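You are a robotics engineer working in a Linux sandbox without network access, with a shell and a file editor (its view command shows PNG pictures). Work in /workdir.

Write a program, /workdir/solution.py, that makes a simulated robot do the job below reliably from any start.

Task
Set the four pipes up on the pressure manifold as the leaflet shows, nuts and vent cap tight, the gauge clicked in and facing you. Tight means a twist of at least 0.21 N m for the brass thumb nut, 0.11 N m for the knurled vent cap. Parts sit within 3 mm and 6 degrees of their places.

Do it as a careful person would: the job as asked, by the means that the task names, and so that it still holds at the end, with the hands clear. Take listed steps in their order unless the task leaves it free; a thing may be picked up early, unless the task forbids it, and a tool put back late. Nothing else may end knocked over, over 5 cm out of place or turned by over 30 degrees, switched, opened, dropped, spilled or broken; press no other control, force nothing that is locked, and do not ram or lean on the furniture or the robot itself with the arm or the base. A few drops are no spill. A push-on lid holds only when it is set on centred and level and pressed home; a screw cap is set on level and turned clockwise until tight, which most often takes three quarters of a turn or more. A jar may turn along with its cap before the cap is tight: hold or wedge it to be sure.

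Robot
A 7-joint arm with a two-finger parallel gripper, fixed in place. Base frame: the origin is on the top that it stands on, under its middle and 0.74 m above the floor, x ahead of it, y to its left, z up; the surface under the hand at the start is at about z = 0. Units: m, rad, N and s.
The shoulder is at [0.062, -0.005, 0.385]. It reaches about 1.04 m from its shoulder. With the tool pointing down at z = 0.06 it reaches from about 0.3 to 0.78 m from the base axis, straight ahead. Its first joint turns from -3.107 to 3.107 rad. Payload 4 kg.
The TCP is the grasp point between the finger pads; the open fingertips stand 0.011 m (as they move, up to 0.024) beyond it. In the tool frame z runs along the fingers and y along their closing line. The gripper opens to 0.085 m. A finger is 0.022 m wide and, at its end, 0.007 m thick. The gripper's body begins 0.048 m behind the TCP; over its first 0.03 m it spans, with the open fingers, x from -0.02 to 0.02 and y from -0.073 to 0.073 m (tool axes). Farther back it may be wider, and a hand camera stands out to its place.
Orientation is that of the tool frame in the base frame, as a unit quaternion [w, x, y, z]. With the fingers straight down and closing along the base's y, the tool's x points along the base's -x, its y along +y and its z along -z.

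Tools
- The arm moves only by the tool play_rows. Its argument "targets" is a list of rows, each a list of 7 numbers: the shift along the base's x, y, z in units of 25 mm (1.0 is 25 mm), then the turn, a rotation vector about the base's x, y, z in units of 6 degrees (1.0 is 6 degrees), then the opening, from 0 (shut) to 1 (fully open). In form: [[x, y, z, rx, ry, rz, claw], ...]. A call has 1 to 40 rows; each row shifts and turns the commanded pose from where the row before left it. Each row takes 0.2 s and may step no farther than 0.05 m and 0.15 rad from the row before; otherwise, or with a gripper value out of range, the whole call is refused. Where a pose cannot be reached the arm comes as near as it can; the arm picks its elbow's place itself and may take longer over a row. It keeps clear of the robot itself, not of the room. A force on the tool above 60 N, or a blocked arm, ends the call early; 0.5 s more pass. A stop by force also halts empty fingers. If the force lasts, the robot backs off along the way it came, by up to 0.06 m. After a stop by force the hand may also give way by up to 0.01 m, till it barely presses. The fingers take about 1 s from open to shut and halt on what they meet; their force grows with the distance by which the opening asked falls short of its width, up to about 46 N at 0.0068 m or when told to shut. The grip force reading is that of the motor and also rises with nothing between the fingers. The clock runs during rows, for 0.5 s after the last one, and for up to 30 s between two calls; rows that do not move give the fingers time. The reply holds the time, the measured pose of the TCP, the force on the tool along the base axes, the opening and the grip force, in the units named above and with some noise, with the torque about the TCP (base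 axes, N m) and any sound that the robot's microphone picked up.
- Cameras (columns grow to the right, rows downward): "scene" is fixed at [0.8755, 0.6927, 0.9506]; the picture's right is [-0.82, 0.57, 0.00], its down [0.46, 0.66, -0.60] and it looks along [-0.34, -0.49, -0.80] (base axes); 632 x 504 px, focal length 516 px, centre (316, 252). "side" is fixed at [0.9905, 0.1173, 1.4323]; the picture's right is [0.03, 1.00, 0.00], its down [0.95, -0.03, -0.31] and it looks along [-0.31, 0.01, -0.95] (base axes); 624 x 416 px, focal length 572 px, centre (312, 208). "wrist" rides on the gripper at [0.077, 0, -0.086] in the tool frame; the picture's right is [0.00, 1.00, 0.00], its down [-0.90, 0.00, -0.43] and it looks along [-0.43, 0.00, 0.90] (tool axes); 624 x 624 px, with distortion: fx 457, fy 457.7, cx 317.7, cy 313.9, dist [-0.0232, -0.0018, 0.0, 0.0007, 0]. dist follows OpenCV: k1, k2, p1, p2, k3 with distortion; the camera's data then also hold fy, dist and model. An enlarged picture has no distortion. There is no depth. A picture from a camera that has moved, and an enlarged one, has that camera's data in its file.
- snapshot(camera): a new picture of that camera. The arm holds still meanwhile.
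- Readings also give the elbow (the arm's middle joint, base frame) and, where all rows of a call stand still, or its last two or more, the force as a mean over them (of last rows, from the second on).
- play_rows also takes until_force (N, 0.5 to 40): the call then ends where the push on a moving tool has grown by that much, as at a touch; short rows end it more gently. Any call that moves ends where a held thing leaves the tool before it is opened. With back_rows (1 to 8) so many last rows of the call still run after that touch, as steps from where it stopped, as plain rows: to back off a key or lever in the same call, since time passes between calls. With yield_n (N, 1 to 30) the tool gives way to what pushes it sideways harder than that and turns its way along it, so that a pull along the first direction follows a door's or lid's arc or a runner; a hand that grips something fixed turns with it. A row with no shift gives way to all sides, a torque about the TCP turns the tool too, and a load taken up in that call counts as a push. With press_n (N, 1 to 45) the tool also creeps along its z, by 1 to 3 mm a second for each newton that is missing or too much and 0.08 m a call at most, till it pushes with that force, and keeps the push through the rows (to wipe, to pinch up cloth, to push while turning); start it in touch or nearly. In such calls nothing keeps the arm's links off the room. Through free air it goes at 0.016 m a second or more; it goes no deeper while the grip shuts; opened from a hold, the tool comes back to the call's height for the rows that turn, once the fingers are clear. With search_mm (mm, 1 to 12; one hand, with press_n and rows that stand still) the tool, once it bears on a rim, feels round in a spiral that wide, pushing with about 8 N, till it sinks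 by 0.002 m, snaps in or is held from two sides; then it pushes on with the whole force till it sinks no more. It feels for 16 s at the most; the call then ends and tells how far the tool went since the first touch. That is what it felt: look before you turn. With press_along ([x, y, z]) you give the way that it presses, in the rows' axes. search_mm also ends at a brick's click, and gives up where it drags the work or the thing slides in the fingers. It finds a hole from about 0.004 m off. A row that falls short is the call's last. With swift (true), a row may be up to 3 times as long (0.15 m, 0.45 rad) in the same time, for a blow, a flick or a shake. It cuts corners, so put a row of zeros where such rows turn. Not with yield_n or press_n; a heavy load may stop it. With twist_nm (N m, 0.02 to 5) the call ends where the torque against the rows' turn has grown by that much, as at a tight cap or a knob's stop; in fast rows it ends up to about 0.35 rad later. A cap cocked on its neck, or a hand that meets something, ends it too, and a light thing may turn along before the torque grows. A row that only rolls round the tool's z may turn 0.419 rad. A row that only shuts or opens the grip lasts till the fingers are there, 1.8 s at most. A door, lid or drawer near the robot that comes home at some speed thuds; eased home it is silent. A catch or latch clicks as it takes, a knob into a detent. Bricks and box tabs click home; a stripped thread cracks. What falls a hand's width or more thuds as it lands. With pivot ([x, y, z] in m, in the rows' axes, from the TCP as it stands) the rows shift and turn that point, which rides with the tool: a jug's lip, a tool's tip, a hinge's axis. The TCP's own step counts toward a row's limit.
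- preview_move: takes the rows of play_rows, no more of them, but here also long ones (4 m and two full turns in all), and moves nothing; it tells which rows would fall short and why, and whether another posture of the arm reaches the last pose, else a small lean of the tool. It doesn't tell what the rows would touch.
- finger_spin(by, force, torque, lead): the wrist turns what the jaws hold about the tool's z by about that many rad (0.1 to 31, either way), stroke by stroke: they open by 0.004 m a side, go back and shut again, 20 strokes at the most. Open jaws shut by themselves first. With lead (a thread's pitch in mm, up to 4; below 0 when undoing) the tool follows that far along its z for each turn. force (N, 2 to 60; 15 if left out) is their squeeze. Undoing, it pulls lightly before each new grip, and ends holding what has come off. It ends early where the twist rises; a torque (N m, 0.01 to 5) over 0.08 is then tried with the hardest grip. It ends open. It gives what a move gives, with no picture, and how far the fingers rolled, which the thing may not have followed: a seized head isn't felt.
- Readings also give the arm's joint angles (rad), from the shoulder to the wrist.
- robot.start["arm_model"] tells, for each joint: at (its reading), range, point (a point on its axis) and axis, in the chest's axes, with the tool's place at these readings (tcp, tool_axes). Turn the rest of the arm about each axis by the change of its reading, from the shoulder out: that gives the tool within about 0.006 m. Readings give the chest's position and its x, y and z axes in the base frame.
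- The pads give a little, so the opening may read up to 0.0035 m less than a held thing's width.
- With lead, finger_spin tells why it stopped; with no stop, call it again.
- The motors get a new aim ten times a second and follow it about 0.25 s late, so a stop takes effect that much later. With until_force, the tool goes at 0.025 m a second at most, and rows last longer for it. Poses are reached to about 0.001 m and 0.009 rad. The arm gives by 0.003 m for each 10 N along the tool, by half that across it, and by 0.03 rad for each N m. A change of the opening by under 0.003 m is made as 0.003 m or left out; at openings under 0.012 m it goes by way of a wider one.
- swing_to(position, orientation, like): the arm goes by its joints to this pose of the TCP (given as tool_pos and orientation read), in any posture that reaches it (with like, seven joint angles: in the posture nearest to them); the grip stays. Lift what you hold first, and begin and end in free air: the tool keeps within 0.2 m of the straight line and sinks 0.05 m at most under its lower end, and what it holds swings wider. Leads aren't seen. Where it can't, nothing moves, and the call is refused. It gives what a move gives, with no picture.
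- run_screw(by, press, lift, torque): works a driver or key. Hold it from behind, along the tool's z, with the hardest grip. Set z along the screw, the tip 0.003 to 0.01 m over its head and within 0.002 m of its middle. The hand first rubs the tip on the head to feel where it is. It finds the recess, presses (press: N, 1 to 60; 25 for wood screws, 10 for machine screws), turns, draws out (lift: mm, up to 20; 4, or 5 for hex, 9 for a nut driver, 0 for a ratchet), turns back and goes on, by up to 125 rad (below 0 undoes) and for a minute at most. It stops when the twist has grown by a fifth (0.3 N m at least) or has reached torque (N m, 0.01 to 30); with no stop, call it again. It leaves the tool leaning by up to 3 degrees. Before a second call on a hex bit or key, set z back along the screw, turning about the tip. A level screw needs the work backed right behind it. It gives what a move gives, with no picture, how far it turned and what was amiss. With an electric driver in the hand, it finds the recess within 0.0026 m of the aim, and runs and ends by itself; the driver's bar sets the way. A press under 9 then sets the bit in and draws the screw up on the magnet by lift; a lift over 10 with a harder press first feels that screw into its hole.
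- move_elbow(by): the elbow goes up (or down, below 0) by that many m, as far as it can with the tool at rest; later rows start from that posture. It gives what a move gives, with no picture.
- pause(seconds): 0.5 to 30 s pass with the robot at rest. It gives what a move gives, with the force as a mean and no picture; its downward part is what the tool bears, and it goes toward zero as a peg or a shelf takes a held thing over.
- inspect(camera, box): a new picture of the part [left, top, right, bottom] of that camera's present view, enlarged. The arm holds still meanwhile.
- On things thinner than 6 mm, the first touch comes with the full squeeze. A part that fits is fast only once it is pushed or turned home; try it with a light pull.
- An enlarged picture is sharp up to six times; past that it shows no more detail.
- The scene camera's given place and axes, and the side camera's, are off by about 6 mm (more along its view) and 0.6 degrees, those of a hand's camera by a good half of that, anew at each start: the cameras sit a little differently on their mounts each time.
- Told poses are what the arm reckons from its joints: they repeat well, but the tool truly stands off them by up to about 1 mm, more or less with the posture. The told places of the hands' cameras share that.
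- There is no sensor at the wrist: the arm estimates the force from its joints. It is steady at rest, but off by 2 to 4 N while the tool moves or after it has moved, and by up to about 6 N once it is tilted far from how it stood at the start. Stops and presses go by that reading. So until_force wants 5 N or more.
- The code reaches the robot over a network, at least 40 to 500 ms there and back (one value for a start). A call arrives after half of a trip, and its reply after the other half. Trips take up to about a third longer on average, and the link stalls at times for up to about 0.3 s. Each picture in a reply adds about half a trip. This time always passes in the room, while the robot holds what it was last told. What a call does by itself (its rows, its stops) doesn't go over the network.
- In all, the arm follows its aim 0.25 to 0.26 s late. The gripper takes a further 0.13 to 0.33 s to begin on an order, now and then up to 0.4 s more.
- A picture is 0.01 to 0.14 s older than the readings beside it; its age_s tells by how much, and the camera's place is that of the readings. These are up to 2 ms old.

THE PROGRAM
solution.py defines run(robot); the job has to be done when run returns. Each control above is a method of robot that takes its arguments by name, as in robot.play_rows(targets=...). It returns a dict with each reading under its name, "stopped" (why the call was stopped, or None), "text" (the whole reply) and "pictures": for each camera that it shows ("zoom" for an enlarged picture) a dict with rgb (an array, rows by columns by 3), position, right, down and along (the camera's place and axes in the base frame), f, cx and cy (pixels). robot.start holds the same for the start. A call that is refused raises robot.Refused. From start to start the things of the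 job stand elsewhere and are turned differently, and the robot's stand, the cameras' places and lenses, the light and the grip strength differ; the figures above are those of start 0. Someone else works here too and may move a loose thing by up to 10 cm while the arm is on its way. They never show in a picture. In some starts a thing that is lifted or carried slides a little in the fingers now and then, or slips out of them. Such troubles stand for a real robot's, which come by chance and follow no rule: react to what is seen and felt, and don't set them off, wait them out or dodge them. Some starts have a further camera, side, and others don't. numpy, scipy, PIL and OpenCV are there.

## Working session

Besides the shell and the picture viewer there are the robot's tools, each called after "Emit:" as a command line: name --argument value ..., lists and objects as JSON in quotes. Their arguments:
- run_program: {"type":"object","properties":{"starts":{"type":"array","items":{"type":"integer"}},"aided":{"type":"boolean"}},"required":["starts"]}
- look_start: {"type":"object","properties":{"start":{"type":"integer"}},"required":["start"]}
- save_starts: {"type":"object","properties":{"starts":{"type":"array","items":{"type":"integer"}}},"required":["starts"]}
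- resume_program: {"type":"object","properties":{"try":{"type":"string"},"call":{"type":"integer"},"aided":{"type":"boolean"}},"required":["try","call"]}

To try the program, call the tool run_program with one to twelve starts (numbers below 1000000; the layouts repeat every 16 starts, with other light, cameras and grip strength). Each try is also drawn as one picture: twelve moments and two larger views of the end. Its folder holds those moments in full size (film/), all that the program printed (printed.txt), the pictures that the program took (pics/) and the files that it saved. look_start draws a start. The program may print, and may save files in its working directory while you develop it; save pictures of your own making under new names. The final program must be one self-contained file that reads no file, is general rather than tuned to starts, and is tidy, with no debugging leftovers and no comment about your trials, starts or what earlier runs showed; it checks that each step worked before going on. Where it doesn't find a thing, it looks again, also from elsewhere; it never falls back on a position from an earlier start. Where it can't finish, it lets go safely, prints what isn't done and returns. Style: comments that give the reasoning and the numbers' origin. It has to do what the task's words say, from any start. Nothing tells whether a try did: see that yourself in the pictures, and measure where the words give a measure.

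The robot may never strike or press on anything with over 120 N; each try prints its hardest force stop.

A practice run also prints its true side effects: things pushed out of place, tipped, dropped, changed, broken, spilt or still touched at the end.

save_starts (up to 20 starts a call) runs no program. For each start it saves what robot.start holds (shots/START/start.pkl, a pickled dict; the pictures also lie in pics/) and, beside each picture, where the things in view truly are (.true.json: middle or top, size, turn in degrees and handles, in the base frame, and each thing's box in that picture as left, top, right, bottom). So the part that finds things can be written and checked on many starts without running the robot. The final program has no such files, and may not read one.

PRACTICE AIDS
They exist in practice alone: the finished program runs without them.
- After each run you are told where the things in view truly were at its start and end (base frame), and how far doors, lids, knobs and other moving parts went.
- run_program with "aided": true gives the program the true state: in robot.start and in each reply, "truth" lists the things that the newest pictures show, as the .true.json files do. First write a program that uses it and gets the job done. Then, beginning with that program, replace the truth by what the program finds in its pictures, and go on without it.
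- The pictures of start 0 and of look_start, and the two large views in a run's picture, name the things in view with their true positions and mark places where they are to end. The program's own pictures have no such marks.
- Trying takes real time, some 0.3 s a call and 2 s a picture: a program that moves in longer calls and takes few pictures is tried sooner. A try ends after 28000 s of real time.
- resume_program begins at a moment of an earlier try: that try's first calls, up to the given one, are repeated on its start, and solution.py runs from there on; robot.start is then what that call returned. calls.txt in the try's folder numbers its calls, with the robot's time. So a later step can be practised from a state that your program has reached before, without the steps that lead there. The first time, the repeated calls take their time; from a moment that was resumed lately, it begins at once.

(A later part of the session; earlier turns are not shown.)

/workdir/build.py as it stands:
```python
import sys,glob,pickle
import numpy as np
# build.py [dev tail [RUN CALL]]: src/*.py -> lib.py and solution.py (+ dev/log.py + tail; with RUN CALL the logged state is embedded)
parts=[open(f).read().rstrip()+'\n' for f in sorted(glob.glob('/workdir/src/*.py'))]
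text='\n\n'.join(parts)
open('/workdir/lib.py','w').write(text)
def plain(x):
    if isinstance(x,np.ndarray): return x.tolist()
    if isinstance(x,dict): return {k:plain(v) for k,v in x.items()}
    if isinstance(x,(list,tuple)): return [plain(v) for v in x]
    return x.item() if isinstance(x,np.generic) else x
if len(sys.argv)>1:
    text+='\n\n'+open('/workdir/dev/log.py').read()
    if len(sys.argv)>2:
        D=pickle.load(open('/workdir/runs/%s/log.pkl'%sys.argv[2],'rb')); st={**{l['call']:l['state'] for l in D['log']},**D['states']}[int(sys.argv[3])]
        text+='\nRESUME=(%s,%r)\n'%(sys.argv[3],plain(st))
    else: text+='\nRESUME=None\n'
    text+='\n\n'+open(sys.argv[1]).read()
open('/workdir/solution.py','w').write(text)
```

```bash
cd /workdir && python build.py && wc solution.py && diff -rq src dbg/src_053; sed -n 1,520p solution.py
```

```text
  2386  15565 122104 solution.py
import collections
import copy
import functools
import itertools

import cv2
import numpy as np
from scipy import ndimage
from scipy.linalg import block_diag
from scipy.spatial import cKDTree
from scipy.spatial.transform import Rotation


class Trouble(Exception):
    """A step went wrong in a way that calls for a fresh look."""


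class Lost(Trouble):
    """A thing wasn't found anywhere on the table."""


# ---------------------------------------------------------------------------
# Poses (4 x 4 matrices, metres) and solids
# ---------------------------------------------------------------------------

MM = 0.001
UP = np.array([0.0, 0.0, 1.0])


def ramp(x, zero, one):
    return np.clip((x - zero) / (one - zero), 0, 1)


def unit(v):
    v = np.asarray(v, float)
    return v / (np.linalg.norm(v, axis=-1, keepdims=True) + 1e-12)


def turn(vector):
    return Rotation.from_rotvec(vector).as_matrix()


def turn_of(matrix):
    return Rotation.from_matrix(matrix).as_rotvec()


def pose(at=(0, 0, 0), rot=None):
    T = np.eye(4)
    T[:3, 3] = at
    if rot is not None:
        T[:3, :3] = rot
    return T


def flat_pose(x, y, z, yaw=0.0):
    return pose((x, y, z), turn(UP * yaw))


def inverse(T):
    return pose(-T[:3, :3].T @ T[:3, 3], T[:3, :3].T)


def apply(T, points):
    return np.asarray(points) @ T[:3, :3].T + T[:3, 3]


def shifted(T, by):
    """A pose, or a stack of poses, moved along the base's axes."""
    moved = np.array(T)
    moved[..., :3, 3] += by
    return moved


def raised(T, by):
    return shifted(T, UP * by)


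def heading(v):
    return np.arctan2(v[1], v[0])


def wrap(angle):
    return (angle + np.pi) % (2 * np.pi) - np.pi


def angle_between(a, b):
    return np.arccos(np.clip(unit(a) @ unit(b), -1, 1))


def tilt_of(T):
    return angle_between(T[:3, 2], UP)


def turn_onto(a, b):
    """The shortest turn that takes direction a to direction b."""
    axis = np.cross(a, b)
    if np.linalg.norm(axis) < 1e-9:
        axis = np.cross(a, (0.6, 0.8, 0.1))
    return turn(unit(axis) * angle_between(a, b))


class Lathe:
    """A turned solid. Its outline is a list of (radius, height) in mm that
    starts at the bottom and runs outward, up and back in."""

    def __init__(self, outline, colour=None, at=None):
        self.outline = np.array(outline, float) * MM
        self.colour = colour
        self.at = np.eye(4) if at is None else at
        self.back = inverse(self.at)
        self.reach = np.linalg.norm(self.outline, axis=1).max()
        sides = unit(np.diff(self.outline, axis=0))
        sharp = (sides * np.roll(sides, 1, axis=0)).sum(axis=1) < 0.8
        rims = self.outline[:-1][sharp] if len(sides) > 1 else self.outline
        r, z, a = np.array([(r, z, a) for r, z in rims if r > 0
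                            for a in np.linspace(0, 2 * np.pi, int(12 + 1400 * r), endpoint=False)]).T
        self.rim_points = np.c_[r * np.cos(a), r * np.sin(a), z]
        self.rim_ways = np.c_[-np.sin(a), np.cos(a), 0 * a]
        walls = []
        for p, q in zip(self.outline, self.outline[1:]):
            if q[1] - p[1] > 2 * MM:
                n = int(np.clip((q[1] - p[1]) / (3 * MM), 1, 16))
                walls += [(*(p + (q - p) * (i + 0.5) / n), (q[0] - p[0]) / (q[1] - p[1])) for i in range(n)]
        self.walls = np.array(walls).reshape(-1, 3)

    def corners(self):
        return apply(self.at, self.rim_points)

    def edges(self, eye):
        """Points that may lie on an edge as seen from eye, and their tangents."""
        eye = apply(self.back, eye)
        r, z, slope = np.repeat(self.walls, 2, axis=0).T
        # A wall's limb is where its normal stands square to the line of sight.
        cosine = (r + slope * (eye[2] - z)) / (np.hypot(eye[0], eye[1]) + 1e-9)
        a = heading(eye) + np.arccos(np.clip(cosine, -1, 1)) * np.resize([1, -1], len(r))
        points = np.r_[self.rim_points, np.c_[r * np.cos(a), r * np.sin(a), z]]
        ways = np.r_[self.rim_ways, np.c_[slope * np.cos(a), slope * np.sin(a), 1 + 0 * a]]
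        return apply(self.at, points), ways @ self.at[:3, :3].T

    def hit(self, eye, rays):
        """How far each unit ray runs from eye before it meets the solid."""
        eye, rays = apply(self.back, eye), rays @ self.at[:3, :3]
        depth = np.full(len(rays), np.inf)
        near = eye @ eye - (rays @ eye) ** 2 < self.reach ** 2
        if not near.any():
            return depth
        dx, dy, dz = rays[near].T[:, :, None]
        (r0, z0), (r1, z1) = self.outline[:-1].T, self.outline[1:].T
        level = np.abs(z1 - z0) < 1e-9
        with np.errstate(all="ignore"):
            t = (z0[level] - eye[2]) / dz
            r = np.hypot(eye[0] + t * dx, eye[1] + t * dy)
            found = [np.where((t > 0) & ((r - r0[level]) * (r - r1[level]) <= 0), t, np.inf)]
            r0, z0, r1, z1 = r0[~level], z0[~level], r1[~level], z1[~level]
            slope = (r1 - r0) / (z1 - z0)
            at_eye = r0 + slope * (eye[2] - z0)
            a = dx ** 2 + dy ** 2 - (slope * dz) ** 2
            b = eye[0] * dx + eye[1] * dy - at_eye * slope * dz
            root = np.sqrt(b ** 2 - a * (eye[0] ** 2 + eye[1] ** 2 - at_eye ** 2))
            for t in ((-b - root) / a, (-b + root) / a):
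                z = eye[2] + t * dz
                found.append(np.where((t > 0) & ((z - z0) * (z - z1) <= 0), t, np.inf))
        depth[near] = np.hstack(found).min(axis=1)
        return depth


class Block:
    """A box between two corners, given in mm."""

    def __init__(self, low, high, colour=None, at=None):
        self.low, self.high = np.minimum(low, high) * MM, np.maximum(low, high) * MM
        self.colour = colour
        self.at = np.eye(4) if at is None else at
        self.back = inverse(self.at)

    def corners(self):
        return apply(self.at, np.stack(np.meshgrid(*zip(self.low, self.high)), -1).reshape(-1, 3))

    def edges(self, eye):
        """Points along the twelve edges, and the edges' directions."""
        points, ways = [], []
        for k in range(3):
            n = int(np.ceil((self.high[k] - self.low[k]) / (6 * MM)))
            spans = list(zip(self.low, self.high))
            spans[k] = self.low[k] + (self.high[k] - self.low[k]) * (np.arange(n) + 0.5) / n
            points.append(np.stack(np.meshgrid(*spans), -1).reshape(-1, 3))
            ways.append(np.tile(np.eye(3)[k], (4 * n, 1)))
        return apply(self.at, np.vstack(points)), np.vstack(ways) @ self.at[:3, :3].T

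    def hit(self, eye, rays):
        eye, rays = apply(self.back, eye), rays @ self.at[:3, :3] + 1e-12
        a, b = (self.low - eye) / rays, (self.high - eye) / rays
        enter, leave = np.minimum(a, b).max(axis=1), np.maximum(a, b).min(axis=1)
        return np.where((enter < leave) & (enter > 0), enter, np.inf)


# ---------------------------------------------------------------------------
# The arm and the hand
# ---------------------------------------------------------------------------

# Link lengths from robot.start["arm_model"]; WRIST runs from joint 6 to the TCP.
SHOULDER = np.array([0.06, 0.0, 0.385])
UPPER_ARM, FOREARM, WRIST = 0.4208, 0.3143, 0.3095
FULL_OPEN = 0.085
# The wrist camera in the tool frame: its columns are right, down and along.
LENS = pose((0.077, 0, -0.086), np.array([[0, 1, 0], [-0.9025, 0, -0.4308], [-0.4308, 0, 0.9025]]).T)
DOWN = np.diag([1.0, -1.0, -1.0])


def tip(width):
    """How far the fingertips stand beyond the TCP. They swing on a 57 mm link,
    from 11 mm when open to 24 mm when shut."""
    return -0.0327 + np.sqrt(0.05715 ** 2 - (width / 2 - 0.0049) ** 2)


def hand_solids(width):
    """Fingers and palm in the tool frame, as the cameras show them."""
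    w, t = width / MM / 2, tip(width) / MM
    solids = [Block((-20, -38, -49), (20, 38, -102))]
    for s in (-1, 1):
        solids += [Block((-11, s * w, t), (11, s * (w + 7), t - 38)),
                   Block((-9, s * (w + 7), t - 7), (9, s * (w + 13), t - 45)),
                   Block((-14, s * w, t - 45), (14, s * (w + 32), -75)),
                   Block((-20, s * 30, -66), (20, s * (66 + w / 5), -95))]
    return solids


def skin(block, step):
    """Points on the faces of a block, about step apart."""
    spans = [np.linspace(lo, hi, int(np.ceil((hi - lo) / step)) + 1) for lo, hi in zip(block.low, block.high)]
    points = np.stack(np.meshgrid(*spans), -1).reshape(-1, 3)
    return points[(np.isclose(points, block.low) | np.isclose(points, block.high)).any(axis=1)]


def sleeve(radius, start, end, step):
    a, z = np.meshgrid(np.arange(0, 2 * np.pi, step / radius), np.arange(start, end, -step))
    return np.c_[radius * np.cos(a.ravel()), radius * np.sin(a.ravel()), z.ravel()]


# What rides behind the palm: the gripper's round body, its plug, the camera
# with its strut, the vision module and the wrist itself.
HAND_BACK = np.vstack([sleeve(0.038, -0.102, -0.14, 0.012), sleeve(0.048, -0.14, -0.35, 0.025),
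                       skin(Block((-55, -20, -84), (-32, 20, -121)), 0.011),
                       skin(Block((62, -14, -83), (98, 14, -117)), 0.01),
                       skin(Block((30, -6, -96), (62, 6, -117)), 0.012),
                       skin(Block((40, -46, -138), (76, 46, -168)), 0.02)])


@functools.lru_cache(None)
def hand_points(width):
    solids = hand_solids(width)
    return np.vstack([HAND_BACK] + [skin(b, 0.0045 if b.high[2] > -0.01 else 0.008) for b in solids])


def posture(tools):
    """The arm at each of the tool poses, with its elbow up: the places of wrist
    and elbow, and a cost that grows as the joints near their stops."""
    rot = tools[:, :3, :3]
    wrist = tools[:, :3, 3] - WRIST * rot[:, :, 2]
    way = wrist - SHOULDER
    span, flat = np.linalg.norm(way, axis=1), np.hypot(way[:, 0], way[:, 1])
    out = np.c_[way[:, :2] / flat[:, None], 0 * flat]
    cosine = (FOREARM ** 2 + span ** 2 - UPPER_ARM ** 2) / (2 * FOREARM * span)
    slope = (np.arctan2(way[:, 2], flat) - np.arccos(np.clip(cosine, -1, 1)))[:, None]
    along = np.cos(slope) * out + np.sin(slope) * UP
    over = np.cos(slope) * UP - np.sin(slope) * out
    elbow = wrist - FOREARM * along
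    rel = np.stack([over, np.cross(along, over), along], 1) @ rot
    bend = np.arccos(np.clip(rel[:, 2, 2], -1, 1))
    roll = np.arctan2(rel[:, 1, 0] - rel[:, 0, 1], rel[:, 0, 0] + rel[:, 1, 1])
    # Joint 4 allows spans of 0.243 to 0.735 m, joint 6 2.04 rad and joint 7 3.05 rad.
    # An upper arm that stands upright may tip over backward, where joint 1 runs out.
    forward = ((elbow - SHOULDER) * out).sum(axis=1)
    limits = np.array([ramp(span, 0.3, 0.27), ramp(span, 0.69, 0.725), ramp(forward, 0.1, 0.06),
                       ramp(bend, 1.6, 1.85), ramp(np.abs(roll), 2.3, 2.7)])
    # A wrist that is straight, or bent outward, may come out of it wound up by half a turn.
    straight = ramp(-rel[:, 0, 2], 0.4, 0.1)
    return wrist, elbow, np.where(limits.max(axis=0) < 1, 0.3 * (limits.sum(axis=0) + straight) + 0.03 * roll ** 2, np.inf)


def to_polar(T):
    """A tool pose as radius, azimuth, height, lean (two numbers) and roll, the
    last three taken from the arm's own plane. Blending these never winds the
    wrist past its stop. Roll 0 has the camera on the far side."""
    way = T[:3, 3] - SHOULDER
    rot = turn(-UP * heading(way)) @ T[:3, :3]
    lean = turn_onto(-UP, rot[:, 2])
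    return np.r_[np.hypot(way[0], way[1]), heading(way), T[2, 3], turn_of(lean)[:2], heading(lean.T @ rot[:, 0])]


def from_polar(polar):
    radius, azimuth, z, lean_x, lean_y, roll = polar
    swing = turn(UP * azimuth)
    return pose(SHOULDER * (1, 1, 0) + swing @ (radius, 0, z),
                swing @ turn((lean_x, lean_y, 0)) @ turn(UP * roll) @ DOWN)


def blend(a, b, step, turn_step=0.12):
    """The poses of a straight move from a to b, one for each row."""
    shift, spin = b[:3, 3] - a[:3, 3], turn_of(b[:3, :3] @ a[:3, :3].T)
    n = int(max(1, np.ceil(np.linalg.norm(shift) / step), np.ceil(np.linalg.norm(spin) / turn_step)))
    return [pose(a[:3, 3] + shift * k / n, turn(spin * k / n) @ a[:3, :3]) for k in range(1, n + 1)]


class Arm:
    """Rows count from the commanded pose, so that pose is kept here as `aim`,
    beside the measured one, `tool`."""

    def __init__(self, robot):
        self.robot = robot
        self.model = robot.start["arm_model"]
        self.read(robot.start)
        self.aim = self.tool
        self.opening = self.width
        self.heard = ""

    def read(self, reply):
        w, x, y, z = reply["orientation"]
        self.tool = pose(reply["tool_pos"], Rotation.from_quat([x, y, z, w]).as_matrix())
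        self.width = reply["grip_width"]
        self.force = np.array(reply["force"])
        self.torque = np.array(reply["wrist_torque"])
        self.joints = reply["joint angles"]

    def call(self, name, **arguments):
        try:
            reply = getattr(self.robot, name)(**arguments)
        except self.robot.Refused as refusal:
            raise Trouble(f"{name} was refused ({refusal})")
        if "tool_pos" in reply:
            self.read(reply)
        self.heard += str(reply.get("heard") or "")
        return reply

    def rows(self, poses, openings=None):
        rows = []
        for a, b, opening in zip([self.aim] + poses, poses, openings or [self.opening] * len(poses)):
            spin = turn_of(b[:3, :3] @ a[:3, :3].T) / np.radians(6)
            rows.append([float(v) for v in (*(b - a)[:3, 3] / 0.025, *spin, min(opening / FULL_OPEN, 1))])
        return rows

    def follow(self, poses, openings=None, **options):
        """Plays one row for each pose. Returns why it stopped early, or None."""
        for k in range(0, len(poses), 40):
            some = openings and openings[k:k + 40]
            self.reply = self.call("play_rows", targets=self.rows(poses[k:k + 40], some), **options)
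            self.aim, self.opening = poses[k:k + 40][-1], some[-1] if some else self.opening
            if self.reply["stopped"]:
                self.aim = self.tool
                return self.reply["stopped"]
        return None

    def reaches(self, poses):
        """Asks the robot whether it can follow the poses."""
        some = poses[::-1][::len(poses) // 30 + 1][::-1]
        try:
            return "fall short" not in self.call("preview_move", targets=self.rows(some))["text"]
        except Trouble:
            return False

    def polar(self):
        """The aim in polar form, with a roll of near half a turn on the side where joint 7 stands."""
        polar = to_polar(self.aim)
        if abs(polar[5]) > 2 and polar[5] * self.joints[6] < 0:
            polar[5] += 2 * np.pi * np.sign(self.joints[6])
        return polar

    def line(self, to, step=0.03, **options):
        return self.follow(blend(self.aim, to, step), **options)

    def settle(self, to, within=0.5 * MM):
        """Joint friction leaves the tool up to 2 mm off its aim. Taking out the
        whole error at once only overshoots, so 70 % goes in each round."""
        for _ in range(4):
            error, spin = (to - self.tool)[:3, 3], turn_of(to[:3, :3] @ self.tool[:3, :3].T)
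            if np.abs(error).max() < within and np.linalg.norm(spin) < 12 * within:
                break
            aim = pose(self.aim[:3, 3] + 0.7 * error, turn(0.7 * spin) @ self.aim[:3, :3])
            self.line(aim, max(np.linalg.norm(error) / 3, 0.2 * MM))
        self.aim = to

    def square_up(self):
        """Swinging about, the elbow drifts sideways. Kept up, it clears the
        table, and the arm's errors are much the same each time."""
        if abs(self.joints[2]) > 0.3:
            self.call("move_elbow", by=0.3)
        self.aim = self.tool

    def wound(self):
        """Whether the wrist is out of its usual bend, where joint 5 may run into its stop."""
        return self.joints[5] < 0.1 or abs(self.joints[4]) > 2

    def tool_at(self, joints):
        """The tool's pose at some joint angles."""
        T = pose(SHOULDER * UP)
        for point, axis, reading, angle in zip(self.model["point"], self.model["axis"], self.model["at"], joints):
            T = T @ pose(point, turn(unit(np.array(axis)) * (angle - reading))) @ pose(-np.array(point))
        return T @ pose(self.model["tcp"], np.array(self.model["tool_axes"]).T)

    def swing(self, joints):
        """Goes to some joint angles. A long swing may be refused, so no joint turns over 0.6 rad at a time."""
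        steps = int(np.abs(np.subtract(joints, self.joints)).max() / 0.6) + 1
        for like in np.linspace(self.joints, joints, steps + 1)[1:]:
            to = self.tool_at(like)
            x, y, z, w = Rotation.from_matrix(to[:3, :3]).as_quat().tolist()
            try:
                self.call("swing_to", position=to[:3, 3].tolist(), orientation=[w, x, y, z], like=like.tolist())
            except Trouble:
                self.line(to)
            self.aim = self.tool

    def grip(self, opening):
        self.follow([self.aim], [opening])


# ---------------------------------------------------------------------------
# The things of the job. All sizes are in mm, measured in close pictures.
# ---------------------------------------------------------------------------

def spot(x, y=0.0, z=0.0):
    return pose(np.array([x, y, z]) * MM)


def rod(radius, low, high, colour=None, at=None):
    return Lathe([(0, low), (radius, low), (radius, high), (0, high)], colour, at)


def mouth(radius, z, at=None):
    """The dark opening of a bore."""
    return Lathe([(0, z), (radius, z)], "hole", at)


# The manifold's x runs from port 1 to port 4. Its front, with the numbers,
# the gauge socket and the vent, is at -y.
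PORTS = [spot(x, 24) for x in (-75, -25, 25, 75)]
STUDS = [spot(x, 24) for x in (-118, 118)]
SOCKET, VENT = spot(-105, -34), spot(105, -34)
PIPES = {"blue pipe": "blue", "green pipe": "green", "black pipe": "black", "yellow pipe": "gold"}

# The leaflet is an A3 sheet that slopes at 59 degrees, faces -y and has its
# foot on the x axis. It is known by coloured patches of its drawings.
SHEET = pose(rot=turn((np.radians(59), 0, 0)))
DRAWN_PIPES = [SHEET @ spot(u, v) for u, v in ((-5, 80), (12.6, 77), (30, 74), (48, 71))]
PEGS = [spot(x, 75) for x in (-105, -35, 35, 105)]
HOLDER = spot(-100, 32)
# The length of the gauge's stem below its hexagon.
STEM = 14 * MM
# The middle of its case, with z out of the dial and y away from the stem.
CASE = pose((0, 0, 0.048), turn((np.pi / 2, 0, 0)))
BASES = ("gasket tray", "yoke tray", "manifold")

SOLIDS = {
    "leaflet": [Block((-212, 0, -6), (212, 312, -0.2), None, SHEET), Block((-212, 0, 0), (212, 215, 4)),
                Block((100, 71, 0), (181, 85, 0.2), "blue", SHEET),
                Block((-42, -5, 0), (42, 5, 0.2), "blue", SHEET @ flat_pose(0.023, 0.096, 0, -0.19))]
    + [rod(r, 0, 0.2, colour, SHEET @ spot(u, v)) for r, colour, u, v in (
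        (6.5, "gold", 92, 78), (6.5, "gold", 188, 78), (5.5, "red", 183, 55), (5.5, "red", 51, 50))],
    "gasket tray": [Block((-145, -115, 0), (145, 115, 8), "grey")]
    + [Lathe([(0, 8), (15, 8), (15, 20), (12, 20), (12, 24), (0, 24)], None, at) for at in PEGS]
    + [rod(11.5, 8, 22, None, spot(x, -75)) for x in (-105, -35, 35, 105)],
    "yoke tray": [Block((-145, -105, 0), (145, 105, 8), "grey"), Block((-135, -85, 8), (135, -45, 19.5)),
                  rod(10.3, 8, 26, None, HOLDER), mouth(5.7, 26.1, HOLDER)]
    + [rod(4, 8, 22, None, spot(x, 32)) for x in (-27, 39, 105)],
    "manifold": [Block((-135, -55, 0), (135, 55, 20), "steel")]
    + [Lathe([(0, 20), (12.5, 20), (12.5, 35), (10.5, 40), (0, 40)], "gold", at) for at in PORTS]
    + [mouth(3, 40.1, at) for at in PORTS] + [rod(4, 20, 154, "steel", at) for at in STUDS]
    + [rod(10.5, 20, 38, "gold", SOCKET), Lathe([(0, 20), (9, 20), (9, 30), (4, 30), (4, 41), (0, 41)], "gold", VENT)],
    "gasket": [Lathe([(13, 0), (18.5, 0), (18.5, 3), (13, 3), (13, 0)], "red")],
    "stopper": [Lathe([(0, 0), (11, 0), (12.7, 3), (12.7, 12), (18, 12), (18, 25), (17.1, 26), (4, 26), (4, 36), (2, 39),
                       (0, 39)], "gold")],
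    "yoke": [Block((-131, -17, 0), (131, 17, 10), "blue")] + [mouth(6, 10.1, spot(x)) for x in (-118, -75, -25, 25, 75, 118)],
    "nut": [Lathe([(0, 0), (9, 0), (9, 5), (14, 5), (14.8, 6), (14.8, 15), (14, 16), (0, 16)], "gold"),
            mouth(4.25, 16.1), mouth(4.25, -0.1)],
    "cap": [Lathe([(0, 0), (13, 0), (13.8, 1), (13.6, 17), (11, 20), (0, 20)], "red"), mouth(4.5, -0.1)],
    # The gauge stands on the tip of its stem, with its dial towards -y. On that are five long ticks and the needle.
    "gauge": [Lathe([(0, -10), (22, -10), (24, -8), (24, 10), (0, 10)], "black", CASE), Lathe([(0, 10.4), (21.2, 10.4)], "dial", CASE),
              Lathe([(0, 0), (4, 0), (5, 1.2), (5, 14), (7.2, 14), (7.2, 24), (0, 24)], "gold")]
    + [Block((-0.3, start, 10.4), (0.3, end, 10.45), "hole", CASE @ flat_pose(0, 0, 0, np.radians(angle)))
       for start, end, angle in [(15.7, 20, 67.5 * k) for k in range(-2, 3)] + [(2, 12, 135)]],
}
# Seen end on, only the far opening of its bore tells how a pipe leans.
SOLIDS.update({pipe: [Lathe([(12.8, 0.7), (13.5, 0), (16, 0), (16, 90), (13.5, 90), (12.8, 89.3)], colour),
                      Lathe([(12.8, 89.3), (12.8, 0.7)], "hole")] for pipe, colour in PIPES.items()})


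class Thing:
    """A body of known shape at a pose."""

    def __init__(self, kind, at, solids=None):
        self.kind, self.at = kind, at
        self.solids = solids or SOLIDS[kind]
        self.hull = np.vstack([solid.corners() for solid in self.solids])
        self.middle = (self.hull.min(axis=0) + self.hull.max(axis=0)) / 2
        self.radius = np.linalg.norm(self.hull - self.middle, axis=1).max()
        # Bores, bare steel and the dial have edges, but no colour to be found by.
        self.colours = sorted(set(colours_of(self.solids)) - {"", "hole", "steel", "dial"})
        self.grids = {}
        self.seated = self.missed = False

    def move(self, at):
        # Rounding errors would grow from product to product if the axes weren't set square each time.
        u, _, v = np.linalg.svd(at[:3, :3])
        self.at, self.grids = pose(at[:3, 3], u @ v), {}

    def placed(self, at):
        twin = copy.copy(self)
        twin.move(at)
        return twin

    def centre(self):
        return apply(self.at, self.middle)

    def corners(self):
        return apply(self.at, self.hull)

    def only(self, colour):
        """The thing's solids of one colour."""
        return Thing(self.kind, self.at, [solid for solid in self.solids if solid.colour == colour])

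    def laden(self, parts):
```

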